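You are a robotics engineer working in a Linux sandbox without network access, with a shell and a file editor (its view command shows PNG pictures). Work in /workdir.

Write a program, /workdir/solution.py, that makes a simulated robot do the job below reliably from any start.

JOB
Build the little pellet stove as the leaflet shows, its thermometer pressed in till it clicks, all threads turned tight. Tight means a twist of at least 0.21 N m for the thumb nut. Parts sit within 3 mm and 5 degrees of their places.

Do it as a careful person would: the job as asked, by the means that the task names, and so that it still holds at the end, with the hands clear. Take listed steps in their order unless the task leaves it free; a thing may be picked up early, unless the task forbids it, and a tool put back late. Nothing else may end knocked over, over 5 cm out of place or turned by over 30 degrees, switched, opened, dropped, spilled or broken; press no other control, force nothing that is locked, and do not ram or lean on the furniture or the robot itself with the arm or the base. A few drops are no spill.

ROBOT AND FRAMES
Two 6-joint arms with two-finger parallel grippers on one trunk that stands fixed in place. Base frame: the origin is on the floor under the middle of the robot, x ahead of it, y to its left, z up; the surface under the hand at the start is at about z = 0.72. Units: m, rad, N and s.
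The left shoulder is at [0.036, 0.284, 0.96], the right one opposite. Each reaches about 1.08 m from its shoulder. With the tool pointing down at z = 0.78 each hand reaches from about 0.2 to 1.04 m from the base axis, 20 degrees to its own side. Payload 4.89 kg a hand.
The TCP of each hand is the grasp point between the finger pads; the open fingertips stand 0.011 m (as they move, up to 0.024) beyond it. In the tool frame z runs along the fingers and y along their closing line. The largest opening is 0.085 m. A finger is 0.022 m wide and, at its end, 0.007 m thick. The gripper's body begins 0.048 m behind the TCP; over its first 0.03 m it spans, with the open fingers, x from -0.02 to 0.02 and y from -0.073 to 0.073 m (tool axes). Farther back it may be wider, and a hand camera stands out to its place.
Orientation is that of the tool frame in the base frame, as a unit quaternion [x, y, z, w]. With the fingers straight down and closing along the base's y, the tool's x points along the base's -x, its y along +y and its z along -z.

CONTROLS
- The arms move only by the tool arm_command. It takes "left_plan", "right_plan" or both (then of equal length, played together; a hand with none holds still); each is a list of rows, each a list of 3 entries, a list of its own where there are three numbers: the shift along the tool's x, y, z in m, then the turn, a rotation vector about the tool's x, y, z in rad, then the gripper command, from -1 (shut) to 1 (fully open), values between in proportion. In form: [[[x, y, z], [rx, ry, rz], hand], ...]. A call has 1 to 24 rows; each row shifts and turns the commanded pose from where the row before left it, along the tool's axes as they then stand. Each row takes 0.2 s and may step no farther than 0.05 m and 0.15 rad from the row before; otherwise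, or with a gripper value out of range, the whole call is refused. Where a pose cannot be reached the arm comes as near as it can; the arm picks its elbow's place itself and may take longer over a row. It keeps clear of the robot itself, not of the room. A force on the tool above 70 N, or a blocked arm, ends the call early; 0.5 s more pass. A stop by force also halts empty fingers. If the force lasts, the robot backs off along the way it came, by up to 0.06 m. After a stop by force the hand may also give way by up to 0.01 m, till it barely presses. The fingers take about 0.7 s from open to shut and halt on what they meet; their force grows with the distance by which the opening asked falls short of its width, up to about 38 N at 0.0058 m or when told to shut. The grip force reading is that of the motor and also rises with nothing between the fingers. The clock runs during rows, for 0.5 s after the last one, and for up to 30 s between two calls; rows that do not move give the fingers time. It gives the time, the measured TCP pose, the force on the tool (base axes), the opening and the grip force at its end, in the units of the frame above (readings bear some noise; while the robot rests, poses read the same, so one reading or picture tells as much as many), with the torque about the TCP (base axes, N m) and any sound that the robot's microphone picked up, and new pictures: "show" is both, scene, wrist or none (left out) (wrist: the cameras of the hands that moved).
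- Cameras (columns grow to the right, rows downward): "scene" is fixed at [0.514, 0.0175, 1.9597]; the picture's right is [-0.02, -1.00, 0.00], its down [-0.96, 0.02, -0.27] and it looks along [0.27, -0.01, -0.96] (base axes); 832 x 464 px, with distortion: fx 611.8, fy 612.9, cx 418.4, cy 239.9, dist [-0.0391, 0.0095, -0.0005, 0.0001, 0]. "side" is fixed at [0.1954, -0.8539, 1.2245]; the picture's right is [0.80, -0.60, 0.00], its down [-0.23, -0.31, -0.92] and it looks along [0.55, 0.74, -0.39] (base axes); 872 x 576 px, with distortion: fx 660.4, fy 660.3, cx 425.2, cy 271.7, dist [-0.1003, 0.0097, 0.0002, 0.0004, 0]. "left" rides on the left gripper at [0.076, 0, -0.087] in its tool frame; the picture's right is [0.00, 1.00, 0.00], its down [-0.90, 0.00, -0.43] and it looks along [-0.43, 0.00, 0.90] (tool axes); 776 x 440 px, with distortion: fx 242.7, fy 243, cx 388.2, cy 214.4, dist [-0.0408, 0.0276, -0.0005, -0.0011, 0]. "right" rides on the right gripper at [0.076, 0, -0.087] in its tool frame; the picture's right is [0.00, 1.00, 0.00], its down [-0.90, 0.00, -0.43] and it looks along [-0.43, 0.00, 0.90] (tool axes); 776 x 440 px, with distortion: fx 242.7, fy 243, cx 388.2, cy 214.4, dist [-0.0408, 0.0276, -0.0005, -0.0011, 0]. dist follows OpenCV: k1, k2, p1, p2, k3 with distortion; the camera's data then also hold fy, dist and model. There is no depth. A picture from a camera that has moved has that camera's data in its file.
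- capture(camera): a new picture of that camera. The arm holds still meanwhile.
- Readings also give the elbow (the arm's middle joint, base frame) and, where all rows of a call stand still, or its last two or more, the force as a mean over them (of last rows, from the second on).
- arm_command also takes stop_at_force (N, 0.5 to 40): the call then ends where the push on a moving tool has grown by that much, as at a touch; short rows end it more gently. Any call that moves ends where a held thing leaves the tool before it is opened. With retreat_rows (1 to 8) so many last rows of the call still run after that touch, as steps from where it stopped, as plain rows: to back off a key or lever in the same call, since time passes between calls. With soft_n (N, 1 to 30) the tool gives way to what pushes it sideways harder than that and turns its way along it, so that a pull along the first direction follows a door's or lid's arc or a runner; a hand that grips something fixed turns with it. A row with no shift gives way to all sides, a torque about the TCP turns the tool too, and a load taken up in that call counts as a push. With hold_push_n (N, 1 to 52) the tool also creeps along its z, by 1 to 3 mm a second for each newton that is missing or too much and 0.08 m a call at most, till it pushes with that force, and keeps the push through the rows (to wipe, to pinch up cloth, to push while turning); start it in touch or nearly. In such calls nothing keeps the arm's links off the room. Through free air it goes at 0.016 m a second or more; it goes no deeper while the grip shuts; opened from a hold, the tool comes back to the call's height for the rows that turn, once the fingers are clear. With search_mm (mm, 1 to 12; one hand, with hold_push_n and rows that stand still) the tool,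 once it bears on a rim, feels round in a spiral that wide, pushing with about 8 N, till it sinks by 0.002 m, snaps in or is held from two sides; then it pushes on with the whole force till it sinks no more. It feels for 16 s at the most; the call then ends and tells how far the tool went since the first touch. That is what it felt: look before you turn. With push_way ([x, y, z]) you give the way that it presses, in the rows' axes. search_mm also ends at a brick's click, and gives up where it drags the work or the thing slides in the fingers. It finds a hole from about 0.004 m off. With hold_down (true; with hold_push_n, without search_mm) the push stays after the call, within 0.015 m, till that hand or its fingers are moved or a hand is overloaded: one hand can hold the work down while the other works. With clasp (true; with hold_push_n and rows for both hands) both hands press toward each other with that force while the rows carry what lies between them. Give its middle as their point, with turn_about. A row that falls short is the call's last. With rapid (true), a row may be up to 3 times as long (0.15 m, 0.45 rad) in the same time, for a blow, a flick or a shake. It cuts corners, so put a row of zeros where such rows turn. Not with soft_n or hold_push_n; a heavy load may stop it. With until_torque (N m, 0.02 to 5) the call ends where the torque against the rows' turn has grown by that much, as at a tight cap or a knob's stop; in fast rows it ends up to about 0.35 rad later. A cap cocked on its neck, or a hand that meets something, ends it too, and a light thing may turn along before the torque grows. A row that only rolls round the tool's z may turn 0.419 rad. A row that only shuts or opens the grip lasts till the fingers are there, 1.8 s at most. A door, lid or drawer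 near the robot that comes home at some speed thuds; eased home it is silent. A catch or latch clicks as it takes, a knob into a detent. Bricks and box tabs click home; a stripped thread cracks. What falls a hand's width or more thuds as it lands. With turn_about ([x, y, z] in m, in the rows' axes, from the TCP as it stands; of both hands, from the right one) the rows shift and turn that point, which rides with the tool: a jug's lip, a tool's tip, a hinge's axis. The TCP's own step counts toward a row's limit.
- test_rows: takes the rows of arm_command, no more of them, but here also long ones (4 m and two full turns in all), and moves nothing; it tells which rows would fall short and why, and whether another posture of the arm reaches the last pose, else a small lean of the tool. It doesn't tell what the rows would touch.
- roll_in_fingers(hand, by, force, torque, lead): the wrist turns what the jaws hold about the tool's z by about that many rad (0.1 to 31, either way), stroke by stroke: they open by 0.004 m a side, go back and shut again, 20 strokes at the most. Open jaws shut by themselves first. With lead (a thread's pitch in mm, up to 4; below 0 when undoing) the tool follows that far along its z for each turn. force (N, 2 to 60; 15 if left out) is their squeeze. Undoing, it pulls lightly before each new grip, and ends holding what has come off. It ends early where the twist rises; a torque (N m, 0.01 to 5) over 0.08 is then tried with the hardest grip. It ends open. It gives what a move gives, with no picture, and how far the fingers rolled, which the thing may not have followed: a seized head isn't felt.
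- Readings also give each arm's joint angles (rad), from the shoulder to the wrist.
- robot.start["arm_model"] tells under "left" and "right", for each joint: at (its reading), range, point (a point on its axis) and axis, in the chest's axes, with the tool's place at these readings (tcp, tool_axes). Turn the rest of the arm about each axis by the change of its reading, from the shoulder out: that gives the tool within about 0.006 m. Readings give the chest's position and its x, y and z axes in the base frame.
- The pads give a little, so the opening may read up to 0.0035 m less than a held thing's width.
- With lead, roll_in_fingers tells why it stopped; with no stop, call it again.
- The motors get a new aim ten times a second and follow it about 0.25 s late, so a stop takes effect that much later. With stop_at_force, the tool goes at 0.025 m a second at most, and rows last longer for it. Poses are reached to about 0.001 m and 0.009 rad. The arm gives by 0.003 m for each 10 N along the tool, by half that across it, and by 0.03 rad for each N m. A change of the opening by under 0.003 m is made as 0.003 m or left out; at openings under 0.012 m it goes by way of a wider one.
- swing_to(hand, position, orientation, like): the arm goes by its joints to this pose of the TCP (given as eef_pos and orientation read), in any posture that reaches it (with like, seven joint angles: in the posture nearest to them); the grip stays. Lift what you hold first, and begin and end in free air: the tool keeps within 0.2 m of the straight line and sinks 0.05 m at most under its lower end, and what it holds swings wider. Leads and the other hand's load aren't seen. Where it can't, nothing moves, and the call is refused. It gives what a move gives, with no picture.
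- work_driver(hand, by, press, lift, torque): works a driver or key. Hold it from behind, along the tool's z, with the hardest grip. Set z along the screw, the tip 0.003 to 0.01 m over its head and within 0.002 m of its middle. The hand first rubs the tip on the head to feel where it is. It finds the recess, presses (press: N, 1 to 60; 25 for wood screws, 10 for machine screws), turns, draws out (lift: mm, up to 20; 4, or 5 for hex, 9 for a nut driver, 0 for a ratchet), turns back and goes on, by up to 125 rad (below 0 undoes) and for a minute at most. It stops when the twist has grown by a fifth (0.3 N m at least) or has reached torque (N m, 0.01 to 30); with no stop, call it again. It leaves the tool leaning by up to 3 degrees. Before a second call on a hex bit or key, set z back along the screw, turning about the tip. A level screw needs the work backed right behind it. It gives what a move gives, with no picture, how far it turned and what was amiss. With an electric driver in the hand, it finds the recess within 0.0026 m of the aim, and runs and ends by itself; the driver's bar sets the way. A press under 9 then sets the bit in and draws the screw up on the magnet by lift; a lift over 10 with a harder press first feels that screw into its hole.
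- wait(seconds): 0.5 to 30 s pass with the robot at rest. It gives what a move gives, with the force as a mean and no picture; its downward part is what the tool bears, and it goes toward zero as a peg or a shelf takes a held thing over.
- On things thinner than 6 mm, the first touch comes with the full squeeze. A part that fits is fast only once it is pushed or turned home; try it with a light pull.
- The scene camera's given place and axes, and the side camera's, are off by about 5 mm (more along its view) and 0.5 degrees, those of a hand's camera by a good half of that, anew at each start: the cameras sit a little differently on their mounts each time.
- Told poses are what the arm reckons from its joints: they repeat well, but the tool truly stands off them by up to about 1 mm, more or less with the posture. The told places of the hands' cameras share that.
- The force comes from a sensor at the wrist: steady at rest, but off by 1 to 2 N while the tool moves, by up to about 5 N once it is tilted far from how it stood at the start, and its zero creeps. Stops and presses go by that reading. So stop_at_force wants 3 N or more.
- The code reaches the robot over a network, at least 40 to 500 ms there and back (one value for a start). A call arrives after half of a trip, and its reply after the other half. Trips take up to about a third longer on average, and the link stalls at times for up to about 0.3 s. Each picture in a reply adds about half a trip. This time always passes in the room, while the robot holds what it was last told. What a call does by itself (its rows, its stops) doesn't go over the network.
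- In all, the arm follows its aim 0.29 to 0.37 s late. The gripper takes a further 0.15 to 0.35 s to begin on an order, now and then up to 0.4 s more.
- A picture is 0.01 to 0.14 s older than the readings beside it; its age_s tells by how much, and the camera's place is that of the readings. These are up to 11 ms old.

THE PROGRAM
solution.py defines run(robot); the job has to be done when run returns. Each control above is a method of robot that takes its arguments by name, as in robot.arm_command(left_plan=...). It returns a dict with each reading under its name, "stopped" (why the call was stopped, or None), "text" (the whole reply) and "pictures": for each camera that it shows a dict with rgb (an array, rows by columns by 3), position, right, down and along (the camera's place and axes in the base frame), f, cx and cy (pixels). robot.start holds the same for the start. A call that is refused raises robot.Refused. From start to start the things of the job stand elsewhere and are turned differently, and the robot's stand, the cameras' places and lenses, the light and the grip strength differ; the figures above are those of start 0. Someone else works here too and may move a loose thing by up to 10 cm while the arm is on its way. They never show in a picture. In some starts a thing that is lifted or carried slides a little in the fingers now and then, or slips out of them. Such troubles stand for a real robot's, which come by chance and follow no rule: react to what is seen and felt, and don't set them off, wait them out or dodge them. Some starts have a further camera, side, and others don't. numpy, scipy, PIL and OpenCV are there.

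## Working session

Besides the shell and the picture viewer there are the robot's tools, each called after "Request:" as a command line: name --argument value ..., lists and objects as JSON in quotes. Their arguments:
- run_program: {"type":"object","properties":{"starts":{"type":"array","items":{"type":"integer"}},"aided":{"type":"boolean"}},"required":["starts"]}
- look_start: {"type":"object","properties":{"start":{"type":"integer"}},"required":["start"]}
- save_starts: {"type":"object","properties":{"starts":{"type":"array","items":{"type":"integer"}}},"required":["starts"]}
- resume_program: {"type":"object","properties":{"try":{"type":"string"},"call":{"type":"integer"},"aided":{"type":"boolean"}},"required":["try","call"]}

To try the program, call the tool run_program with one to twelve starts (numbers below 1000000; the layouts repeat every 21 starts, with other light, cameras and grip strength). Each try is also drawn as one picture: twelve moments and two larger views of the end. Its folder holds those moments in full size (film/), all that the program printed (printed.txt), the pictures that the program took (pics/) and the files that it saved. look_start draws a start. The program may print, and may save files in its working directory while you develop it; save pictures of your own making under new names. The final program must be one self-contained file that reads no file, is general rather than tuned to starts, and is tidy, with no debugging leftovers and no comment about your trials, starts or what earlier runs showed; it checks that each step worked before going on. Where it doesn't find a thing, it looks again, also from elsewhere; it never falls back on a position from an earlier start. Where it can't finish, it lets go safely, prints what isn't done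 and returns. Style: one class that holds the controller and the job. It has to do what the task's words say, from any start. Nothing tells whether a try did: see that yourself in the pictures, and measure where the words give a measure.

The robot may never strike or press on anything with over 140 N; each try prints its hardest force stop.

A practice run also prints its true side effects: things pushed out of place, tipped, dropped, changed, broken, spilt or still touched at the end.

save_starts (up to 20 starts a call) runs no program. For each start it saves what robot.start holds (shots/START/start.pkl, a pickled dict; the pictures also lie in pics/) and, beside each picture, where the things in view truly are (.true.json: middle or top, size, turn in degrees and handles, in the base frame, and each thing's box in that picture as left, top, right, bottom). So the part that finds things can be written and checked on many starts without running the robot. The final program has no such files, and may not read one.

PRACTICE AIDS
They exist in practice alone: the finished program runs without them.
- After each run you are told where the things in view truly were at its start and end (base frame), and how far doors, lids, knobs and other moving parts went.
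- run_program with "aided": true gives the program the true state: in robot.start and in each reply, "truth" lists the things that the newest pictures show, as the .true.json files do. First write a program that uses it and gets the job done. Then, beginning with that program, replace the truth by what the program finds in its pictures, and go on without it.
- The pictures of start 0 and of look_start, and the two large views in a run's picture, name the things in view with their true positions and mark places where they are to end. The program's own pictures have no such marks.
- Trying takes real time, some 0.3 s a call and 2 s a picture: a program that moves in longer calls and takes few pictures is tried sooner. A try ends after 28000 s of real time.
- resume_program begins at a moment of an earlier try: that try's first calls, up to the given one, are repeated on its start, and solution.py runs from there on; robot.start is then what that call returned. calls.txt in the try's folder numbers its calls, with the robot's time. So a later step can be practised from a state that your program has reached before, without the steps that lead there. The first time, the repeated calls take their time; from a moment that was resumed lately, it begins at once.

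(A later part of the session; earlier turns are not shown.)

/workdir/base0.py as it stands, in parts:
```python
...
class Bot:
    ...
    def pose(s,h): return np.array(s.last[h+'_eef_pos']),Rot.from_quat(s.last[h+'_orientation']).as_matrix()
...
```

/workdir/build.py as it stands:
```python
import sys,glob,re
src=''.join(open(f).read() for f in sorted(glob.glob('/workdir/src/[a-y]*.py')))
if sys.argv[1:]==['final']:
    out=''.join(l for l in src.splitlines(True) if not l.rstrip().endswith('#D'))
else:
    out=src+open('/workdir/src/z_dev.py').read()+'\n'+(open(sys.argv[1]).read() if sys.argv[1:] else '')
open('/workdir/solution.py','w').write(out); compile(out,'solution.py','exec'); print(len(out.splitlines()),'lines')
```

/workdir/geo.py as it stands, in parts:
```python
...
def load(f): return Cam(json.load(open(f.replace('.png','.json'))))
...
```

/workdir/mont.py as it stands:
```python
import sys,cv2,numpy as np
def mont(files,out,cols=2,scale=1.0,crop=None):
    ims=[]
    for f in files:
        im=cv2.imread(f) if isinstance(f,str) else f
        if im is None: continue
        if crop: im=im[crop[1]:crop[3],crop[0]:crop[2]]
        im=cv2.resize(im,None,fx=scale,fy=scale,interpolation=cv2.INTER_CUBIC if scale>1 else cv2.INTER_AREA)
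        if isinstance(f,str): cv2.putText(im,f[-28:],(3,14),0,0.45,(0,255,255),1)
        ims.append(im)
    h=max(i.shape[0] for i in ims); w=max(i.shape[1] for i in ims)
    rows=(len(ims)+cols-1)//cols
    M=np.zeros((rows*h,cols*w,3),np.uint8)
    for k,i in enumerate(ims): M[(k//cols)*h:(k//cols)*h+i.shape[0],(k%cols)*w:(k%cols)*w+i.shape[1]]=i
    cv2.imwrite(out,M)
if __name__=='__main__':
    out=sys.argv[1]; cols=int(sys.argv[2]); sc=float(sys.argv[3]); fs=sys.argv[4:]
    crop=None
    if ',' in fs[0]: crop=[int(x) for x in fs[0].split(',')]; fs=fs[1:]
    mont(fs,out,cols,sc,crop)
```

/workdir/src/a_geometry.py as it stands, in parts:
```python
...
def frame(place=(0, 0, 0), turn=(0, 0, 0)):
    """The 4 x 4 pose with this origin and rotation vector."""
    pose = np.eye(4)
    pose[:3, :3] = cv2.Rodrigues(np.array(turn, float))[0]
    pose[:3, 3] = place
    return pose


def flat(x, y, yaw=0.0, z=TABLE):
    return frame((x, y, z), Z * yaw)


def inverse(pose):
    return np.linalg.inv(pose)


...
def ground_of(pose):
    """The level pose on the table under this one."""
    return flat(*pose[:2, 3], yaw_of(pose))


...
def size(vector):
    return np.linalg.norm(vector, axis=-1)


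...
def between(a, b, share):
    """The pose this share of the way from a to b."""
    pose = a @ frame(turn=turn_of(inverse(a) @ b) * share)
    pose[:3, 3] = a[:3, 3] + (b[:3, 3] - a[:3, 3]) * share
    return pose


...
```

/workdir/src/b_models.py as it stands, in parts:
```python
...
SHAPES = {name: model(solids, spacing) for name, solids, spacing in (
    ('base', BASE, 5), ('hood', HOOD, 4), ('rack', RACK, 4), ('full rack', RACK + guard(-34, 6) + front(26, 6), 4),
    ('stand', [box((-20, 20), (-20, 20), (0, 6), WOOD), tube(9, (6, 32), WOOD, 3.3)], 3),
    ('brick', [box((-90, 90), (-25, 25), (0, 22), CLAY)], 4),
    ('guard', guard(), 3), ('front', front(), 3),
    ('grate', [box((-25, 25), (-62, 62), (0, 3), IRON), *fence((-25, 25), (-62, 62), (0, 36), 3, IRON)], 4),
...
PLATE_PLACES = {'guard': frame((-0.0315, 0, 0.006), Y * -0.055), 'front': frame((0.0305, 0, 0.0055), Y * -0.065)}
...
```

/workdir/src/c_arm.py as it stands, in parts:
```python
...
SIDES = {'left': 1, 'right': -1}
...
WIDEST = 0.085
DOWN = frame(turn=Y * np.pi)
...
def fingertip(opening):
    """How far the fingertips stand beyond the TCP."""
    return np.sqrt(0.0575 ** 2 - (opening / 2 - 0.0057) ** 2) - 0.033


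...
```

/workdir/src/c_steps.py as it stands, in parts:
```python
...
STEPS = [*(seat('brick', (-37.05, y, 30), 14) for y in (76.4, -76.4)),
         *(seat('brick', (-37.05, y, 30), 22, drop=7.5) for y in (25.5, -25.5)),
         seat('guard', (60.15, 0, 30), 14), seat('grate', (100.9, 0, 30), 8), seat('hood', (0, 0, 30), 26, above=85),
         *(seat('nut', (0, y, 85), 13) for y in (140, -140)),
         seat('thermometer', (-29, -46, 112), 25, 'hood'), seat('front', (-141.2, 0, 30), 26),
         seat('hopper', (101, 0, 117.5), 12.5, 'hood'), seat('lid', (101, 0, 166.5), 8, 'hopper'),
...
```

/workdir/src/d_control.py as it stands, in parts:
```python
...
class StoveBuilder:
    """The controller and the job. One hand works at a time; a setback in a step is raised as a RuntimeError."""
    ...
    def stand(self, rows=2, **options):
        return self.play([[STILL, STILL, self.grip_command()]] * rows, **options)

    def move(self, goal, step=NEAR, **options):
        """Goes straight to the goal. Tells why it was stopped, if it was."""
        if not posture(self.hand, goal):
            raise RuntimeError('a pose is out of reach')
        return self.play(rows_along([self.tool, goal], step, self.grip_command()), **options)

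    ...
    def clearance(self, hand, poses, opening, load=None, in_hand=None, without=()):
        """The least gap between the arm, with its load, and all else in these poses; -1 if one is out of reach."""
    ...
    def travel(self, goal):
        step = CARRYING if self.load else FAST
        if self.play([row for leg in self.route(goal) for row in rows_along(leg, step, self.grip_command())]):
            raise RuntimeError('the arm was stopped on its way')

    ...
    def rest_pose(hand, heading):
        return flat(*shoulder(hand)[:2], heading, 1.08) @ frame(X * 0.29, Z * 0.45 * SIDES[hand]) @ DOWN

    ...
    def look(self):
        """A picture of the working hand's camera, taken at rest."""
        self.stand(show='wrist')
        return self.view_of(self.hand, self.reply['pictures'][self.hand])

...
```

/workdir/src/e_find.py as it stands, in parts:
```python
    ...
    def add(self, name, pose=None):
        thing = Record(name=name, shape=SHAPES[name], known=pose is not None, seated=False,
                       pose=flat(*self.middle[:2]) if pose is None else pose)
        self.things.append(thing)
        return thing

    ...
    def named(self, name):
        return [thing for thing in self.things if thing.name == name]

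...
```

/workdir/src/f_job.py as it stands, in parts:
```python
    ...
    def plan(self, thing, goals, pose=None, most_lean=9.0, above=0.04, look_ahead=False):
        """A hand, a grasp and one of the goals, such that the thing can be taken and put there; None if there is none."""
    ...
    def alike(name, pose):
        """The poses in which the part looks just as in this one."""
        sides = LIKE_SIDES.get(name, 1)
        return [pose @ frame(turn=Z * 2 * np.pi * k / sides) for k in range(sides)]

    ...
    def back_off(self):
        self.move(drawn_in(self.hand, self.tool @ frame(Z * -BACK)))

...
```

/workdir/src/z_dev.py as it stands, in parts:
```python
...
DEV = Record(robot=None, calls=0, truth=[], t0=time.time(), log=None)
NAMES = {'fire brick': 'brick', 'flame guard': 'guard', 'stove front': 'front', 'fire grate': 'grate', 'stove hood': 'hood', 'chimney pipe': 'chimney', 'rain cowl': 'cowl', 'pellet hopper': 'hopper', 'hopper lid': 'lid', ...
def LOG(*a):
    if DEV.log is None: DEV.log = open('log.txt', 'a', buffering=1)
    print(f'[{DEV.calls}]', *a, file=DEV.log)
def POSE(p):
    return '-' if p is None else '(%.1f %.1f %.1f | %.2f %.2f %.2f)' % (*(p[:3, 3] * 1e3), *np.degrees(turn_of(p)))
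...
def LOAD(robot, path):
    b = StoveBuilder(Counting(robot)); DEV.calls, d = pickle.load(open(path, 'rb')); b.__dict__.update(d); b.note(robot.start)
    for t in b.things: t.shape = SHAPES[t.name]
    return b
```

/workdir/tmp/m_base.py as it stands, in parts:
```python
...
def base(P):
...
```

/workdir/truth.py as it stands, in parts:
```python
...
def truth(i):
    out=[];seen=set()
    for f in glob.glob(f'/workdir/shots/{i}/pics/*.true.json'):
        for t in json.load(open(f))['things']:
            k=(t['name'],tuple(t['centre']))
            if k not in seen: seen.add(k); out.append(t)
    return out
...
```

```bash
cd /workdir && cat runs/010_start0/log.txt | cut -c1-220; cat runs/010_start0/printed.txt | tail
```

```text
[3]   find base 0.45 of [0.43 0.45 0.33 0.19] (901.4 16.4 720.0 | 0.00 0.00 -0.12) 
[3] table (0.4 14.1 -0.0 | 0.00 0.00 0.05) 0.75
[7]   find base 0.62 of [0.1  0.62 0.2  0.14 0.09] (883.7 30.4 720.7 | 0.00 0.00 -0.31) 
[7] table (-1.0 16.3 -0.7 | 0.00 0.00 0.13) 0.84
[9]   find hood 0.71 of [0.71 0.22 0.33 0.22] (1022.1 373.9 720.2 | 0.00 0.00 -1.73) err [ 1.6 13.8 -0. ] tilt 0 yaw -91.0
[9]   find full rack 0.64 of [0.64 0.4  0.39 0.24] (993.5 -319.0 719.9 | 0.00 0.00 -8.24) 
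[9]   find brick 0.75 of [0.64 0.67 0.75 0.64] (770.6 -385.5 719.9 | 0.00 0.00 -1.51) err [-4.4 14.5 -0.1] tilt 0 yaw -91.0
[9]   find brick 0.67 of [0.64 0.67 0.64 0.47] (813.2 -318.8 720.0 | 0.00 0.00 -0.02) err [-3.8 14.2 -0. ] tilt 0 yaw -90.0
[9]   find brick 0.64 of [0.64 0.64 0.4  0.44] (815.9 -242.8 720.0 | 0.00 0.00 -6.71) err [-3.1 14.2 -0. ] tilt 0 yaw -96.0
[9]   find brick 0.64 of [0.64 0.4  0.44 0.3 ] (813.9 -159.4 720.0 | 0.00 0.00 -0.07) err [-3.1 13.6 -0. ] tilt 0 yaw -90.0
[9]   find grate 0.48 of [0.48 0.15 0.32 0.38] (865.7 -476.2 720.0 | 0.00 0.00 -76.49) err [-5.3 14.8 -0. ] tilt 0 yaw 14.0
[9]   find hopper 0.36 of [0.36 0.25 0.18 0.2 ] (638.2 269.8 720.0 | 0.00 0.00 -0.17) err [-0.8 15.8  0.5] tilt 0 yaw -155.0
[9]   find nut 0.72 of [0.72 0.72 0.   0.22] (689.5 -7.7 720.0 | 0.00 0.00 -0.17) err [-1.5 14.3  0.5] tilt 0 yaw 91.0
[9]   find nut 0.72 of [0.72 0.   0.22 0.  ] (818.9 493.6 720.0 | 0.00 0.00 -0.17) err [ 1.9 16.6  0.5] tilt 0 yaw -96.0
[9]   find stand 0.69 of [0.69 0.25 0.32 0.22] (756.9 214.8 720.0 | 0.00 0.00 0.31) 
[9]   find lid 0.82 of [0.82 0.35 0.34 0.26] (593.2 94.8 720.0 | 0.00 0.00 -0.17) err [-1.8 14.8 -0.5] tilt 0 yaw -39.0
[9]   find thermometer 0.68 of [0.68 0.36 0.31 0.29] (602.9 393.7 720.0 | 0.00 0.00 -0.17) err [-0.1 16.7  0.3] tilt 0 yaw 145.0
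[9]   find cowl 0.76 of [0.76 0.25 0.23 0.24] (687.5 501.5 720.0 | 0.00 0.00 -0.17) err [ 0.5 16.5  0.5] tilt 0 yaw -160.0
[9]   find chimney 0.80 of [0.8  0.31 0.34 0.19] (774.5 295.3 720.0 | 0.00 0.00 -0.17) err [ 0.5 14.3  0. ] tilt 0 yaw -75.0
[9]   find hopper 0.36 of [0.36 0.11 0.2 ] (638.2 269.8 720.0 | 0.00 0.00 -0.17) err [-0.8 15.8  0.5] tilt 0 yaw -155.0
[11]   find hopper 0.06 of [0.06 0.05] (586.0 55.9 720.0 | 0.00 0.00 -0.17) err [ -53.  -198.1    0.5] tilt 0 yaw -155.0
[13]   find hopper 0.11 of [0.11 0.08 0.03 0.05] (791.8 -114.1 720.0 | 0.00 0.00 -0.17) err [ 152.8 -368.1    0.5] tilt 0 yaw -155.0
[16]   find hopper 0.29 of [0.29 0.1  0.06 0.07] (637.5 253.2 720.0 | 0.00 0.00 -0.17) err [-1.5 -0.8  0.5] tilt 0 yaw -155.0
[19]   find hopper 0.00 of [] - 
[22]   find hopper 0.13 of [0.13] (811.3 186.5 720.0 | 0.00 0.00 -0.17) err [172.3 -67.5   0.5] tilt 0 yaw -155.0
[25]   find hopper 0.10 of [0.1  0.08 0.08 0.05] (894.6 -386.8 720.0 | 0.00 0.00 -0.17) err [ 255.6 -640.8    0.5] tilt 0 yaw -155.0
[27]   find hopper 0.00 of [] - 
[30]   find hopper 0.41 of [0.41 0.11 0.08] (638.5 250.7 719.9 | 0.00 0.00 -0.17) err [-0.5 -3.3  0.4] tilt 0 yaw -155.0
[30] == checkpoint survey t 95.9 real 88
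[30] work place 0.33 (733.7 31.2 720.7 | 0.00 0.00 -0.31) ['brick', 'nut', 'lid']
[30] take brick right lean 0 open 0.08
[33]   find brick 0.90 of [0.07 0.9  0.55 0.55 0.01] (816.4 -171.8 720.5 | 0.00 0.00 -0.22) err [-0.6  1.2  0.5] tilt 0 yaw -90.0
[33] take brick right lean 0 open 0.08
[35]   find brick 0.92 of [0.92 0.92 0.64 0.58 0.13] (816.3 -171.5 721.1 | 0.00 0.00 -0.21) err [-0.7  1.5  1.1] tilt 0 yaw -90.0
[38]   last look 0.91 (-0.2 -0.1 -0.3 | 0.00 0.00 0.00) tool (-0.0 0.7 0.5 | -0.23 -0.23 -0.09)
[39]   width 0.05
[39] park brick (612.0 -222.5 720.0 | 0.00 0.00 -60.22)
[42]   hold 0.92 (0.5 2.2 0.3 | -0.10 0.18 0.27) F [ 0.6  0.1 -3.4]
[44]    * arm_command {'stop_at_force': 4} stopped in row 7 (right hand): the force on the tool changed by as much as was asked; the commanded pose now lies on the row's line, as far along as the tool got ["right joints 
[47]   find brick 0.74 of [0.74 0.74 0.56 0.52 0.04] (612.8 -222.1 720.5 | 0.00 0.00 -60.22) err [1.8 2.9 0.5] tilt 0 yaw -150.0
[47] take nut right lean 0 open 0.046
[49]   find nut 0.53 of [0.08 0.53] (690.5 -20.9 720.1 | 0.00 0.00 -0.17) err [-0.5  1.1  0.6] tilt 0 yaw 91.0
[49] take nut right lean 0 open 0.058
[51]   find nut 0.49 of [0.49 0.49] (690.2 -20.7 720.3 | 0.00 0.00 -0.17) err [-0.8  1.3  0.8] tilt 0 yaw 91.0
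[54]   last look 0.47 (0.2 0.3 0.4 | 0.00 0.00 -0.00) tool (-0.2 -0.2 -0.3 | -0.17 -0.48 -0.23)
[55]   width 0.0272
[55] park nut (553.3 197.7 720.0 | 0.00 0.00 29.83)
[58]   hold 0.61 (-1.0 0.4 0.5 | -0.02 0.73 0.00) F [0.4 0.1 0.3]
[60]    * arm_command {'stop_at_force': 4} stopped in row 10 (right hand): the force on the tool changed by as much as was asked; the commanded pose now lies on the row's line, as far along as the tool got ["right joints
[63]   find nut 0.52 of [0.52 0.52] (552.4 196.7 720.1 | 0.00 0.00 29.83) err [-1.6 -0.3  0.6] tilt 0 yaw 120.0
[63] take lid left lean 0 open 0.049
[66]   find lid 0.71 of [0.13 0.71 0.15 0.11] (594.7 80.0 719.9 | 0.00 0.00 -0.17) err [-0.3 -0.  -0.6] tilt 0 yaw -39.0
[66] take lid left lean 0 open 0.049
[68]   find lid 0.74 of [0.74 0.74 0.14 0.13] (594.6 80.1 719.9 | 0.00 0.00 -0.17) err [-0.4  0.1 -0.6] tilt 0 yaw -39.0
[71]   last look 0.62 (0.8 0.3 0.0 | 0.00 0.00 -0.00) tool (-0.0 -0.1 -0.4 | -0.20 0.26 -0.22)
[72]   width 0.0188
[72] park lid (553.6 287.7 720.0 | 0.00 0.00 14.83)
[75]   hold 0.72 (-0.9 0.2 1.1 | 0.02 -1.17 0.00) F [ 0.  -0.1 -0.1]
[77]    * arm_command {'stop_at_force': 4} stopped in row 9 (left hand): the force on the tool changed by as much as was asked; the commanded pose now lies on the row's line, as far along as the tool got ["left joints al
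[80]   find lid 0.75 of [0.75 0.75 0.15] (552.8 287.1 720.1 | 0.00 0.00 14.83) err [-0.2 -0.9 -0.4] tilt 0 yaw -24.0
[80] take base left lean 0 open 0.034
[82]   find base 0.57 of [0.57 0.22 0.22 0.2  0.15] (885.7 29.9 720.5 | 0.00 0.00 -0.14) 
[85]   last look 0.43 (0.2 0.8 0.4 | 0.00 0.00 -0.13) tool (0.1 0.0 0.3 | -0.00 -0.32 0.02)
[86]   width 0.004
[88]   dragged [19.6  0.1 -0.1] None
[92]   find base 0.46 of [0.46 0.46 0.22 0.17 0.12] (741.6 31.7 722.1 | 0.08 -1.05 -0.28) 
[92] == checkpoint near t 248.3 real 222
[100] calibrated left 4 0.55 (-4.9 -0.9 -0.6 | -0.44 0.83 0.36) (741.9 31.7 722.1 | 0.08 -1.05 -0.50)
[109] calibrated right 4 0.56 (-0.3 2.8 1.3 | 0.24 -0.14 -0.24) (743.9 31.9 722.1 | 0.08 -1.05 -0.34)
[109] == checkpoint calibrated t 296.9 real 261
[113]   pushed [-25.3   1.1   7.2] None
[116]   find base 0.63 of [0.21 0.63 0.16 0.11 0.11] (852.8 34.3 720.7 | -0.00 -0.00 -0.22) 
[119]   pushed [-21.    0.5   0.3] None
[120]    * arm_command {} stopped in row 4 (right hand): the held thing left the tool; the commanded pose is now the measured one ["right joints allow a turn about the tool's z of: [2.443, -3.491]", 'stopped in row 4 (ri
[122]   find base 0.61 of [0.61 0.61 0.15 0.18 0.12] (876.5 34.4 720.8 | 0.00 0.00 -0.50) 
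[125]   pushed [-23.2   0.1   1.6] None
[128]   find base 0.64 of [0.64 0.63 0.21 0.11 0.13] (878.4 34.1 720.7 | 0.00 0.00 -0.69) 
[128] back (-5.4 3.6 0.0 | 0.00 0.00 -0.38)
```

View /workdir/runs/010_start0/film.png

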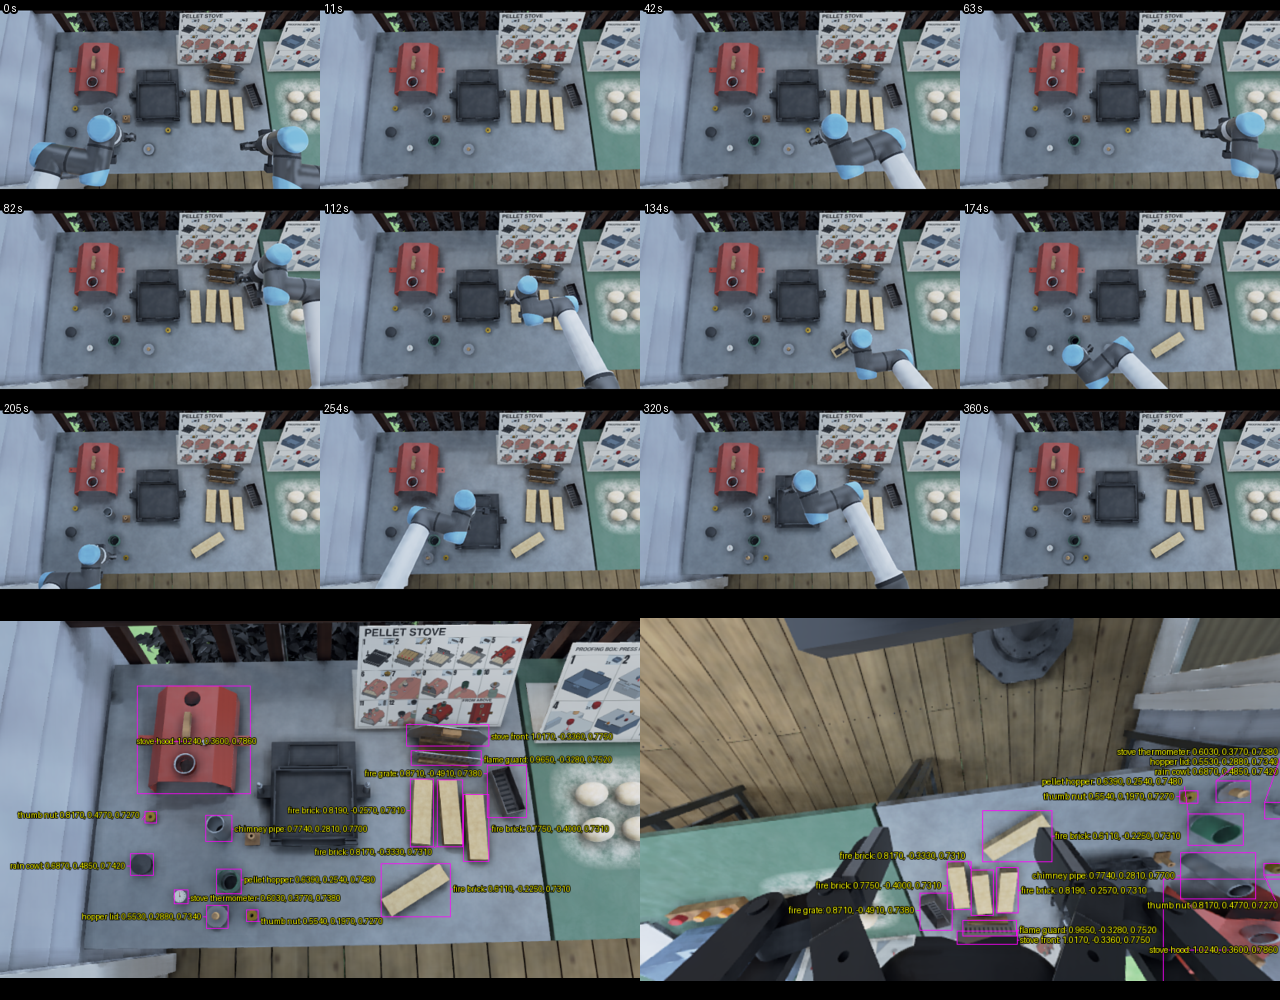

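```bash
cd /workdir && cat > tmp/z2.py <<'E'
def run(robot):
    b = LOAD(robot, '/workdir/runs/010_start0/state_109.pkl'); home = b.home
    tips = frame((-0.147, 0, 0.0245), Y * -0.6) @ DOWN @ frame((0.011, 0, -fingertip(WIDEST)))
    start, end = b.base.pose @ frame(X * -0.02) @ tips, home @ tips
    LOG(b.hand, POSE(start), POSE(end))
    b.opening[b.hand] = WIDEST
    b.travel(start @ frame(Z * -0.04)); b.move(start, 0.005, stop_at_force=8); b.look()
    for k in range(1, 7):
        b.move(between(start, end, k / 6), 0.005); b.stand(show='both')
        LOG(POSE(b.tool @ inverse(tips)), b.force, b.reply['right_moment'], b.width, [(t['centre'], t['tilt']) for t in DEV.truth if 'base' in t['name']])
    b.back_off(); b.stand(show='both')
    LOG([(t['centre'], t['tilt']) for t in DEV.truth if 'base' in t['name']])
E
python3 build.py tmp/z2.py; ls runs/010_start0
```

```text
1272 lines
calls.txt
film
film.png
log.txt
pics
printed.txt
solution.py
state_109.pkl
state_30.pkl
state_92.pkl
```

Request:
resume_program --try "runs/010_start0" --call 109 --aided true

```text
start 0: the program ran to its end; ended at 335 s after 17 calls; force stops 0; side effects: none; picture: runs/011_start0/film.png
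truly, at the start (base frame, m): fire brick middle [0.817, -0.173, 0.731], turned -90.0 degrees; fire brick middle [0.819, -0.257, 0.731], turned -96.0 degrees; fire brick middle [0.817, -0.333, 0.731], turned -90.0 degrees; fire brick middle [0.775, -0.4, 0.731], turned -91.0 degrees; flame guard middle [0.965, -0.328, 0.752], turned -98.0 degrees; stove front middle [1.017, -0.336, 0.775], turned -98.0 degrees; fire grate middle [0.871, -0.491, 0.738], turned 14.0 degrees; stove hood middle [1.024, 0.36, 0.786], turned -91.0 degrees; chimney pipe middle [0.774, 0.281, 0.77], turned -75.0 degrees; rain cowl middle [0.687, 0.485, 0.742], turned -160.0 degrees; pellet hopper middle [0.639, 0.254, 0.748], turned -155.0 degrees; hopper lid middle [0.595, 0.08, 0.734], turned -39.0 degrees; thumb nut middle [0.691, -0.022, 0.727], turned 91.0 degrees; thumb nut middle [0.817, 0.477, 0.727], turned -96.0 degrees; stove thermometer middle [0.603, 0.377, 0.738], turned 145.0 degrees; thermometer block middle [0.757, 0.2, 0.736], turned -90.0 degrees
truly, at the end (base frame, m): fire brick middle [0.611, -0.225, 0.731], turned -150.0 degrees; fire brick middle [0.819, -0.257, 0.731], turned -96.0 degrees; fire brick middle [0.817, -0.333, 0.731], turned -90.0 degrees; fire brick middle [0.775, -0.4, 0.731], turned -91.0 degrees; flame guard middle [0.965, -0.328, 0.752], turned -98.0 degrees; stove front middle [1.017, -0.336, 0.775], turned -98.0 degrees; fire grate middle [0.871, -0.491, 0.738], turned 14.0 degrees; stove hood middle [1.024, 0.36, 0.786], turned -91.0 degrees; chimney pipe middle [0.774, 0.281, 0.77], turned -75.0 degrees; rain cowl middle [0.687, 0.485, 0.742], turned -160.0 degrees; pellet hopper middle [0.639, 0.254, 0.748], turned -155.0 degrees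; hopper lid middle [0.553, 0.288, 0.734], turned -24.0 degrees; thumb nut middle [0.554, 0.197, 0.727], turned 120.0 degrees; thumb nut middle [0.817, 0.477, 0.727], turned -96.0 degrees; stove thermometer middle [0.603, 0.377, 0.738], turned 145.0 degrees; stove base middle [0.873, 0.035, 0.769], turned -90.0 degrees
```

```bash
cd /workdir && cat runs/011_start0/log.txt | cut -c1-260; ls runs/011_start0/pics | tr '\n' ' '
```

```text
[109] right (561.0 33.0 746.3 | 0.46 144.57 -0.03) (721.3 31.3 748.2 | 0.39 145.62 -0.12)
[114] (743.7 31.7 722.1 | 0.03 -1.01 -0.47) [-20.4  -0.1   1.6] [0.04, 0.04, -0.05] 0.0857 [([0.742, 0.032, 0.769], 0)]
[116] (776.1 32.4 720.3 | -0.22 -0.54 -0.07) [-20.2   1.2   1.3] [-0.3, 0.02, -0.46] 0.0872 [([0.774, 0.033, 0.769], 0)]
[117]    * arm_command {} stopped in row 6 (right hand): the held thing left the tool; the commanded pose is now the measured one ["right joints allow a turn about the tool's z of: [2.443, -3.491]", 'stopped in row 6 (right hand): the held thing left the tool;
[118] (795.6 33.0 720.0 | 0.03 -0.43 -0.11) [-3.6  0.2  0.7] [-0.02, -0.04, -0.05] 0.0861 [([0.794, 0.034, 0.769], 0)]
[120] (824.2 33.2 719.2 | -0.03 -0.06 0.11) [-21.2   0.8   0.2] [-0.27, 0.01, -0.25] 0.088 [([0.821, 0.034, 0.769], 0)]
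[121]    * arm_command {} stopped in row 6 (right hand): the held thing left the tool; the commanded pose is now the measured one ["right joints allow a turn about the tool's z of: [2.443, -3.491]", 'stopped in row 6 (right hand): the held thing left the tool;
[122] (836.2 33.4 718.6 | -0.03 0.08 0.11) [ 1.4  1.4 -1. ] [-0.15, 0.03, -0.13] 0.0851 [([0.837, 0.034, 0.769], 0)]
[124] (875.9 33.5 718.7 | -0.29 0.30 0.15) [-19.1   1.3  -0.7] [0.04, 0.04, 0.15] 0.088 [([0.873, 0.035, 0.769], 0)]
[125]    * arm_command {} stopped in row 4 (right hand): the held thing left the tool; the commanded pose is now the measured one ["right joints allow a turn about the tool's z of: [2.618, -3.491]", 'stopped in row 4 (right hand): the held thing left the tool;
[126] [([0.873, 0.035, 0.769], 0)]
140_right.json 140_right.png 144_right.json 144_right.png 146_right.json 146_right.png 146_scene.json 146_scene.png 148_right.json 148_right.png 148_scene.json 148_scene.png 150_right.json 150_right.png 150_scene.json 150_scene.png 152_right.json 152_right.png 152_scene.json 152_scene.png 154_right.json 154_right.png 154_scene.json 154_scene.png 156_right.json 156_right.png 156_scene.json 156_scene.png 158_right.json 158_right.png 158_scene.json 158_scene.png 
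```

```bash
cd /workdir && cat truth.py tmp/colours.py | head -60; ls tmp | tr '\n' ' '; python3 - <<'E'
import json
for i in range(21):
    t=json.load(open(f'shots/{i}/pics/000_scene.true.json'))
    L=t if isinstance(t,list) else t.get('things',t)
    if i==0: print([x['name'] for x in L]); print(L[0])
E
```

```text
import json,glob
def truth(i):
    out=[];seen=set()
    for f in glob.glob(f'/workdir/shots/{i}/pics/*.true.json'):
        for t in json.load(open(f))['things']:
            k=(t['name'],tuple(t['centre']))
            if k not in seen: seen.add(k); out.append(t)
    return out
import numpy as np
STAND={12:None,15:(.807,.3),17:(.607,.25)}
def stand(i):
    i%=21
    for t in truth(i):
        if t['name']=='thermometer block': return (*t['centre'][:2],np.radians(t['yaw']+90))
    for j in(i+21,i+42,i+63):
        for t in truth(j):
            if t['name']=='thermometer block': return (*t['centre'][:2],np.radians(t['yaw']+90))
    return (*STAND[i],0.)
import sys; sys.path.insert(0,'/workdir')
from dev import *
from truth import *
NAME={'fire brick':'brick','flame guard':'guard','stove front':'front','fire grate':'grate','stove hood':'hood','chimney pipe':'chimney','rain cowl':'cowl','pellet hopper':'hopper','hopper lid':'lid','thumb nut':'nut','stove thermometer':'thermometer','thermometer block':'stand'}
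def tpose(t):
    k=NAME[t['name']]; sh=SHAPES[k]; P=flat(*t['centre'][:2],np.radians(t['yaw']+90),t['centre'][2])@frame(turn=Y*-np.radians(t['tilt']))
    mid=(sh.low+sh.high)/2
    if k=='cowl': mid=np.array([0,0,.0225])
    return k,P@frame(-mid)
if __name__=='__main__':
  acc={}
  for i in sorted(map(int,os.listdir('/workdir/shots'))):
    if i%21==12: continue
    for cam in('scene','left','right'):
        f=f'/workdir/shots/{i}/pics/000_{cam}.png'; v=loadview(f,newmount(),None if cam=='scene' else hand_model(.085))
        g=np.stack(np.meshgrid(np.arange(-.26,.5,.02),np.arange(-.75,.4,.02),[0]),-1).reshape(-1,3); g=carry(flat(*stand(i)),g); g=g[in_sight(v,g)]
        L=np.log(v.image); ref=np.median(sample(L,project(v,carry(inverse(v.told),g))),0)
        if cam=='scene': print(i,np.exp(ref).round(),end=' ')
        for t in json.load(open(f[:-4]+'.true.json'))['things']:
            if t['name'] not in NAME: continue
            k,P=tpose(t); sh=SHAPES[k]
            P,s=fit([v],sh,P,[.01,.01,0,0,0,0],reaches=(6,5,3,2,1.5))
            if s<.45: continue
            p,pa,up=facing_surface(sh,P,v.told[:3,3]); p=carry(P,p); m=in_sight(v,p)
            if m.sum()<20: continue
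            c=sample(L,project(v,carry(inverse(v.told),p[m])))-ref; c=np.c_[c[:,0]-c[:,1],c[:,2]-c[:,1],c.mean(1)]
            for q in set(pa[m]):
                for u in(0,1):
                    w=(pa[m]==q)&((up[m]>.5)==u)
                    if w.sum()>8: acc.setdefault((k,int(q),u,cam=='scene'),[]).append(np.median(c[w],0))
  print()
  for k in sorted(acc): a=np.array(acc[k]); print(k,len(a),np.median(a,0).round(2),a.min(0).round(2),a.max(0).round(2))
a.png b.png base.pkl colours.py det.py hood.pkl m17.pkl m_base.py m_hood.py m_plates.py m_small.py o010.png o013.png reach.py room.py t.py t1.py tri1.py z1.py z2.py z_collect.py ['fire brick', 'fire brick', 'fire brick', 'fire brick', 'flame guard', 'stove front', 'fire grate', 'stove hood', 'chimney pipe', 'rain cowl', 'pellet hopper', 'hopper lid', 'thumb nut', 'thumb nut', 'stove thermometer', 'thermometer block']
{'name': 'fire brick', 'centre': [0.817, -0.173, 0.731], 'size': [0.05, 0.18, 0.022], 'yaw': -90.0, 'tilt': 0, 'foot_top_z': [0.72, 0.742], 'box': [493, 207, 524, 294]}
```

```bash
cd /workdir && cat > tmp/off.py <<'E'
import sys,glob,pickle,time; sys.path.insert(0,'/workdir')
exec(''.join(open(f).read() for f in sorted(glob.glob('/workdir/src/[a-y]*.py')))+open('/workdir/src/z_dev.py').read())
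from truth import *
def LOG(*a): pass
def tpose(t):
    k=NAMES[t['name']]; sh=SHAPES[k]; P=flat(*t['centre'][:2],np.radians(t['yaw']+90),t['centre'][2])@frame(turn=Y*-np.radians(t['tilt']))
    mid=(sh.low+sh.high)/2
    if k=='cowl': mid=np.array([0,0,.0225])
    return k,P@frame(-mid)
def world(i):
    b=StoveBuilder(Record(start=pickle.load(open(f'/workdir/shots/{i}/start.pkl','rb'))))
    s=stand(i)
    if i%21==12: home=flat(.58,-.6,np.radians(-46))
    else: home=flat(*s)@frame((.1265,-.17,0))
    b.base=b.add('base',home); b.base.seated=True; b.table=b.home=home
    b.add('stand',home@frame((-.1265,.17,0)))
    T={}
    for j in (i,i+21,i+42,i+63):
        for t in truth(j):
            if t['name'] in NAMES and NAMES[t['name']]!='stand' and not any(n==t['name'] and size(np.subtract(c,t['centre']))<.012 for n,c in T): T[t['name'],tuple(t['centre'])]=t
    for t in T.values():
        k,P=tpose(t); b.add(k,P if k in PLATE_PLACES else ground_of(P))
    if b.named('guard'): b.add('rack',ground_of(b.named('guard')[0].pose@inverse(PLATE_PLACES['guard'])))
    for hand in SIDES:
        poses = (b.rest_pose(hand, heading * SIDES[hand]) for heading in np.arange(-0.3, -1.2, -0.15))
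        b.rests[hand] = next((p for p in poses if b.clearance(hand, [p], WIDEST) > 0.035), b.rests[hand])
    return b
E
sed -i 's/^def stand(i):/def stand(i):\n    if i%21==12: return (0,0,0)/' truth.py
cat > tmp/t2.py <<'E'
exec(open('/workdir/tmp/off.py').read())
for i in range(21):
  if i==12: continue
  for drag in (0,.04):
    b=world(i); b.base.pose=b.home@frame(X*-drag); out=[]
    for st in STEPS:
        goal=b.base.pose@st.place; c=[t for t in b.named(st.name) if not t.seated]
        if not c: out.append('?'); continue
        best=None
        for t in c:
            p=b.plan(t,b.alike(st.name,goal),above=st.above)
            if p and (best is None or p.grasp.lean<best[0].grasp.lean): best=p,t
        out.append(f'{st.name[:4]}:'+(f'{best[0].hand[0]}{np.degrees(best[0].grasp.lean):.0f}' if best else '---'))
        t=best[1] if best else c[0]; t.pose=goal; t.seated=True
    print(i,b.base.pose[:2,3].round(3),' '.join(out),flush=True)
E
time python3 tmp/t2.py
```

```text
0 [0.884 0.03 ] bric:r15 bric:r0 bric:--- bric:--- guar:r38 grat:r30 hood:l22 nut:l0 nut:l22 ther:l7 fron:r15 hopp:l30 lid:l30 chim:l0 cowl:l15
0 [0.843 0.03 ] bric:r7 bric:r0 bric:--- bric:--- guar:r15 grat:r15 hood:l22 nut:l7 nut:--- ther:l0 fron:r15 hopp:l22 lid:l22 chim:l0 cowl:l15
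1 [0.934 0.13 ] bric:l15 bric:r15 bric:--- bric:--- guar:--- grat:--- hood:--- nut:l0 nut:l22 ther:l7 fron:r22 hopp:l30 lid:l30 chim:l0 cowl:l0
1 [0.894 0.13 ] bric:l15 bric:r7 bric:--- bric:--- guar:--- grat:--- hood:--- nut:l7 nut:l22 ther:l0 fron:r22 hopp:l22 lid:l22 chim:l0 cowl:l0
2 [0.833 0.08 ] bric:l0 bric:r0 bric:--- bric:--- guar:r22 grat:r22 hood:l22 nut:l0 nut:l7 ther:l15 fron:r0 hopp:l15 lid:l15 chim:l0 cowl:l0
2 [0.793 0.08 ] bric:r0 bric:r0 bric:--- bric:--- guar:r0 grat:r15 hood:l22 nut:l0 nut:l0 ther:l15 fron:r0 hopp:l7 lid:l7 chim:l0 cowl:l0
3 [0.884 0.03 ] bric:l7 bric:r0 bric:--- bric:--- guar:r38 grat:--- hood:--- nut:l0 nut:l22 ther:l7 fron:r7 hopp:l30 lid:l30 chim:l7 cowl:l7
3 [0.843 0.03 ] bric:r7 bric:r0 bric:--- bric:--- guar:r15 grat:r15 hood:--- nut:l0 nut:l22 ther:l0 fron:r7 hopp:l22 lid:l22 chim:l7 cowl:l7
4 [0.884 0.03 ] bric:r15 bric:r0 bric:--- bric:--- guar:r38 grat:--- hood:l15 nut:l0 nut:l22 ther:l7 fron:r15 hopp:l30 lid:l30 chim:l38 cowl:l7
4 [0.843 0.03 ] bric:r7 bric:r0 bric:--- bric:--- guar:r15 grat:r15 hood:l7 nut:l0 nut:l15 ther:l45 fron:r15 hopp:l22 lid:l22 chim:l38 cowl:l7
5 [0.833 0.13 ] bric:l0 bric:r0 bric:--- bric:--- guar:r30 grat:r30 hood:l0 nut:l0 nut:l22 ther:l0 fron:r7 hopp:l7 lid:l15 chim:l0 cowl:l0
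5 [0.793 0.13 ] bric:l0 bric:r0 bric:--- bric:--- guar:r15 grat:r15 hood:l0 nut:l0 nut:l22 ther:l30 fron:r7 hopp:l7 lid:l7 chim:l0 cowl:l0
6 [0.884 0.03 ] bric:l0 bric:r0 bric:--- bric:--- guar:r38 grat:r30 hood:--- nut:l0 nut:l38 ther:l7 fron:r7 hopp:l30 lid:l30 chim:l0 cowl:l7
6 [0.843 0.03 ] bric:l0 bric:r0 bric:--- bric:--- guar:r15 grat:r15 hood:--- nut:l0 nut:l38 ther:l7 fron:r7 hopp:l30 lid:l22 chim:l0 cowl:l7
7 [ 0.833 -0.02 ] bric:r0 bric:r0 bric:--- bric:--- guar:r0 grat:r7 hood:l22 nut:l0 nut:r0 ther:r0 fron:r0 hopp:r22 lid:l22 chim:l0 cowl:l15
7 [ 0.793 -0.02 ] bric:r0 bric:r0 bric:--- bric:--- guar:r0 grat:r0 hood:l22 nut:l0 nut:r0 ther:l7 fron:r0 hopp:r7 lid:l15 chim:l0 cowl:l15
8 [0.934 0.13 ] bric:l0 bric:r15 bric:--- bric:--- guar:--- grat:--- hood:l22 nut:l0 nut:l15 ther:l7 fron:r22 hopp:l30 lid:l30 chim:l0 cowl:l22
8 [0.894 0.13 ] bric:l0 bric:r7 bric:--- bric:--- guar:--- grat:--- hood:l22 nut:l0 nut:l7 ther:l0 fron:r22 hopp:l22 lid:l22 chim:l0 cowl:l22
9 [0.833 0.03 ] bric:r0 bric:r0 bric:--- bric:--- guar:r7 grat:r30 hood:l7 nut:l0 nut:l30 ther:l0 fron:r0 hopp:l15 lid:l22 chim:l38 cowl:l7
9 [0.793 0.03 ] bric:r0 bric:r0 bric:--- bric:--- guar:r0 grat:r7 hood:l0 nut:l30 nut:--- ther:l0 fron:r0 hopp:l7 lid:l15 chim:l38 cowl:l7
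10 [0.884 0.03 ] bric:r15 bric:r0 bric:--- bric:--- guar:r38 grat:r30 hood:l30 nut:l0 nut:l22 ther:r7 fron:r15 hopp:l30 lid:l30 chim:l22 cowl:l38
10 [0.843 0.03 ] bric:r7 bric:r0 bric:--- bric:--- guar:r15 grat:r15 hood:l30 nut:l0 nut:l15 ther:r7 fron:r15 hopp:l22 lid:l22 chim:l22 cowl:l38
11 [0.884 0.08 ] bric:l0 bric:r0 bric:--- bric:--- guar:r53 grat:--- hood:l30 nut:l0 nut:l30 ther:l0 fron:r22 hopp:l22 lid:l22 chim:l7 cowl:l7
11 [0.843 0.08 ] bric:l0 bric:r0 bric:--- bric:--- guar:r22 grat:--- hood:l30 nut:l0 nut:l30 ther:l0 fron:r22 hopp:l15 lid:l15 chim:l7 cowl:l7
13 [0.884 0.08 ] bric:l0 bric:r0 bric:--- bric:--- guar:--- grat:--- hood:--- nut:l0 nut:l30 ther:l0 fron:r15 hopp:l22 lid:l22 chim:l0 cowl:l22
13 [0.843 0.08 ] bric:l0 bric:r0 bric:--- bric:--- guar:r22 grat:--- hood:--- nut:l0 nut:l30 ther:l0 fron:r15 hopp:l15 lid:l15 chim:l0 cowl:l22
14 [0.884 0.08 ] bric:l0 bric:r0 bric:--- bric:--- guar:r53 grat:--- hood:l7 nut:l0 nut:--- ther:l0 fron:r7 hopp:l45 lid:l22 chim:l7 cowl:l0
14 [0.843 0.08 ] bric:l0 bric:r0 bric:--- bric:--- guar:r22 grat:r22 hood:l7 nut:l0 nut:--- ther:l0 fron:r7 hopp:l45 lid:l15 chim:l7 cowl:l0
15 [0.934 0.13 ] bric:l7 bric:r15 bric:--- bric:--- guar:--- grat:--- hood:--- nut:l0 nut:l15 ther:l7 fron:r30 hopp:l30 lid:l30 chim:l0 cowl:l7
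15 [0.894 0.13 ] bric:l7 bric:r7 bric:--- bric:--- guar:--- grat:--- hood:--- nut:l0 nut:l15 ther:l0 fron:r30 hopp:l22 lid:l22 chim:l0 cowl:l7
16 [0.884 0.08 ] bric:l0 bric:r0 bric:--- bric:--- guar:--- grat:--- hood:l7 nut:l0 nut:l15 ther:l0 fron:r22 hopp:l38 lid:l22 chim:l22 cowl:l0
16 [0.843 0.08 ] bric:l0 bric:r0 bric:--- bric:--- guar:r22 grat:r22 hood:l7 nut:l0 nut:l7 ther:l0 fron:r22 hopp:l38 lid:l15 chim:l22 cowl:l0
17 [0.734 0.08 ] bric:r0 bric:r0 bric:--- bric:--- guar:r0 grat:r0 hood:l0 nut:l0 nut:l15 ther:l7 fron:r0 hopp:l0 lid:l0 chim:l0 cowl:l22
17 [0.694 0.08 ] bric:r0 bric:r0 bric:--- bric:--- guar:r0 grat:r7 hood:l0 nut:l7 nut:l15 ther:l7 fron:r0 hopp:l0 lid:l0 chim:l0 cowl:l22
18 [0.833 0.08 ] bric:l0 bric:r0 bric:--- bric:--- guar:r22 grat:r22 hood:l0 nut:l0 nut:l22 ther:r0 fron:r0 hopp:l30 lid:l15 chim:l0 cowl:l30
18 [0.793 0.08 ] bric:r0 bric:r0 bric:--- bric:--- guar:r0 grat:r15 hood:l0 nut:l22 nut:--- ther:r0 fron:r0 hopp:l30 lid:l7 chim:l0 cowl:l30
19 [0.884 0.13 ] bric:l0 bric:l0 bric:--- bric:--- guar:--- grat:--- hood:--- nut:l0 nut:l15 ther:l0 fron:r15 hopp:l22 lid:l22 chim:l0 cowl:l0
19 [0.843 0.13 ] bric:l0 bric:r0 bric:--- bric:--- guar:--- grat:r30 hood:--- nut:l0 nut:l15 ther:l0 fron:r15 hopp:l15 lid:l15 chim:l0 cowl:l0
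20 [0.884 0.13 ] bric:l0 bric:l0 bric:--- bric:--- guar:--- grat:--- hood:l22 nut:l0 nut:l30 ther:l0 fron:r15 hopp:l22 lid:l22 chim:l0 cowl:l0
20 [0.843 0.13 ] bric:l0 bric:r0 bric:--- bric:--- guar:r38 grat:r30 hood:l22 nut:l15 nut:l30 ther:l0 fron:r15 hopp:l15 lid:l15 chim:l0 cowl:l0
real	3m54.165s
user	3m50.218s
sys	0m0.170s
```

```bash
cd /workdir && sed -n 108,118p runs/010_start0/calls.txt && cat > tmp/z2.py <<'E'
def run(robot):
    b = LOAD(robot, '/workdir/runs/010_start0/state_109.pkl'); home = b.home
    tips = frame((-0.147, 0, 0.0245), Y * -0.6) @ DOWN @ frame((0.011, 0, -fingertip(WIDEST)))
    LOG(b.reply['text'])
    b.stand(show='both')
    LOG(POSE(b.tool @ inverse(tips)), b.force, b.reply['right_moment'], b.width, [(t['centre'], t['tilt']) for t in DEV.truth if 'base' in t['name']])
    b.back_off(); b.stand(show='both')
    LOG([(t['centre'], t['tilt']) for t in DEV.truth if 'base' in t['name']])
E
python3 build.py tmp/z2.py
```

```text
108 295.6 s arm_command
109 296.9 s arm_command
110 302.5 s arm_command
111 305.6 s arm_command
112 311.3 s arm_command
113 314.5 s arm_command
114 317.0 s arm_command
115 319.6 s arm_command
116 321.0 s arm_command
117 325.2 s arm_command
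118 328.3 s arm_command
1268 lines
```

Request:
resume_program --try "runs/010_start0" --call 113 --aided true

```text
start 0: the program ran to its end; ended at 320 s after 3 calls; force stops 0; side effects: none; picture: runs/012_start0/film.png
truly, at the start (base frame, m): fire brick middle [0.817, -0.173, 0.731], turned -90.0 degrees; fire brick middle [0.819, -0.257, 0.731], turned -96.0 degrees; fire brick middle [0.817, -0.333, 0.731], turned -90.0 degrees; fire brick middle [0.775, -0.4, 0.731], turned -91.0 degrees; flame guard middle [0.965, -0.328, 0.752], turned -98.0 degrees; stove front middle [1.017, -0.336, 0.775], turned -98.0 degrees; fire grate middle [0.871, -0.491, 0.738], turned 14.0 degrees; stove hood middle [1.024, 0.36, 0.786], turned -91.0 degrees; chimney pipe middle [0.774, 0.281, 0.77], turned -75.0 degrees; rain cowl middle [0.687, 0.485, 0.742], turned -160.0 degrees; pellet hopper middle [0.639, 0.254, 0.748], turned -155.0 degrees; hopper lid middle [0.595, 0.08, 0.734], turned -39.0 degrees; thumb nut middle [0.691, -0.022, 0.727], turned 91.0 degrees; thumb nut middle [0.817, 0.477, 0.727], turned -96.0 degrees; stove thermometer middle [0.603, 0.377, 0.738], turned 145.0 degrees; thermometer block middle [0.757, 0.2, 0.736], turned -90.0 degrees
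truly, at the end (base frame, m): fire brick middle [0.611, -0.225, 0.731], turned -150.0 degrees; fire brick middle [0.819, -0.257, 0.731], turned -96.0 degrees; fire brick middle [0.817, -0.333, 0.731], turned -90.0 degrees; fire brick middle [0.775, -0.4, 0.731], turned -91.0 degrees; flame guard middle [0.965, -0.328, 0.752], turned -98.0 degrees; stove front middle [1.017, -0.336, 0.775], turned -98.0 degrees; fire grate middle [0.871, -0.491, 0.738], turned 14.0 degrees; stove hood middle [1.024, 0.36, 0.786], turned -91.0 degrees; chimney pipe middle [0.774, 0.281, 0.77], turned -75.0 degrees; rain cowl middle [0.687, 0.485, 0.742], turned -160.0 degrees; pellet hopper middle [0.639, 0.254, 0.748], turned -155.0 degrees; hopper lid middle [0.553, 0.288, 0.734], turned -24.0 degrees; thumb nut middle [0.554, 0.197, 0.727], turned 120.0 degrees; thumb nut middle [0.817, 0.477, 0.727], turned -96.0 degrees; stove thermometer middle [0.603, 0.377, 0.738], turned 145.0 degrees; stove base middle [0.85, 0.035, 0.769], turned -90.0 degrees
```

```bash
cd /workdir && cat runs/012_start0/log.txt | cut -c1-400; ls runs/012_start0/pics | tr '\n' ' '
```

```text
[109] time: 314.5
left_eef_pos: [0.3351, 0.3341, 1.0779]
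left_orientation: [-0.076, 0.997, -0.002, 0.001]
left_contact_force: [-0.4, 0.2, -0.2]
left_moment: [-0.05, -0.06, 0.03]
left_gripper_width: 0.0851
left_grasp_force: 0.1
left_joint angles: [-0.183, -0.59, 0.0, 2.145, 1.555, 1.567, -0.03]
left_elbow: [-0.171, 0.3701, 1.313]
right_eef_pos: [0.7119, 0.0346, 0.7519]
right_orientation: [0.002, 0.955, 0.0, 0.296]
right_contact_force: [-25.3, 1.1, 7.2]
right_moment: [-0.18, -0.3, -0.11]
right_gripper_width: 0.088
right_grasp_force: 0.0
right_joint angles: [0.527, 0.949, 0.0, 1.524, 3.005, 1.859, 0.45]
right_elbow: [0.355, -0.24, 1.208]
right joints allow a turn about the tool's z of: [2.618, -3.491]
chest position: [-0.0007, -0.0003, 0.9602]
chest axes: [[1.0, 0.0, 0.0008], [0.0, 1.0, 0.0], [-0.0008, 0.0, 1.0]]
[110] (874.3 34.0 724.6 | 0.07 -0.06 -0.22) [-23.6   1.9   7.4] [-0.05, 0.08, -0.09] 0.088 [([0.85, 0.035, 0.769], 0)]
[112] [([0.85, 0.035, 0.769], 0)]
146_right.json 146_right.png 146_scene.json 146_scene.png 148_right.json 148_right.png 148_scene.json 148_scene.png 
```

```bash
cd /workdir && python3 - <<'E'
from mont import mont
mont(['runs/012_start0/pics/146_right.png','runs/011_start0/pics/156_right.png','runs/011_start0/pics/144_right.png'],'tmp/a.png',1,1.6,(170,120,610,380))
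E
```

```text
(no output)
```

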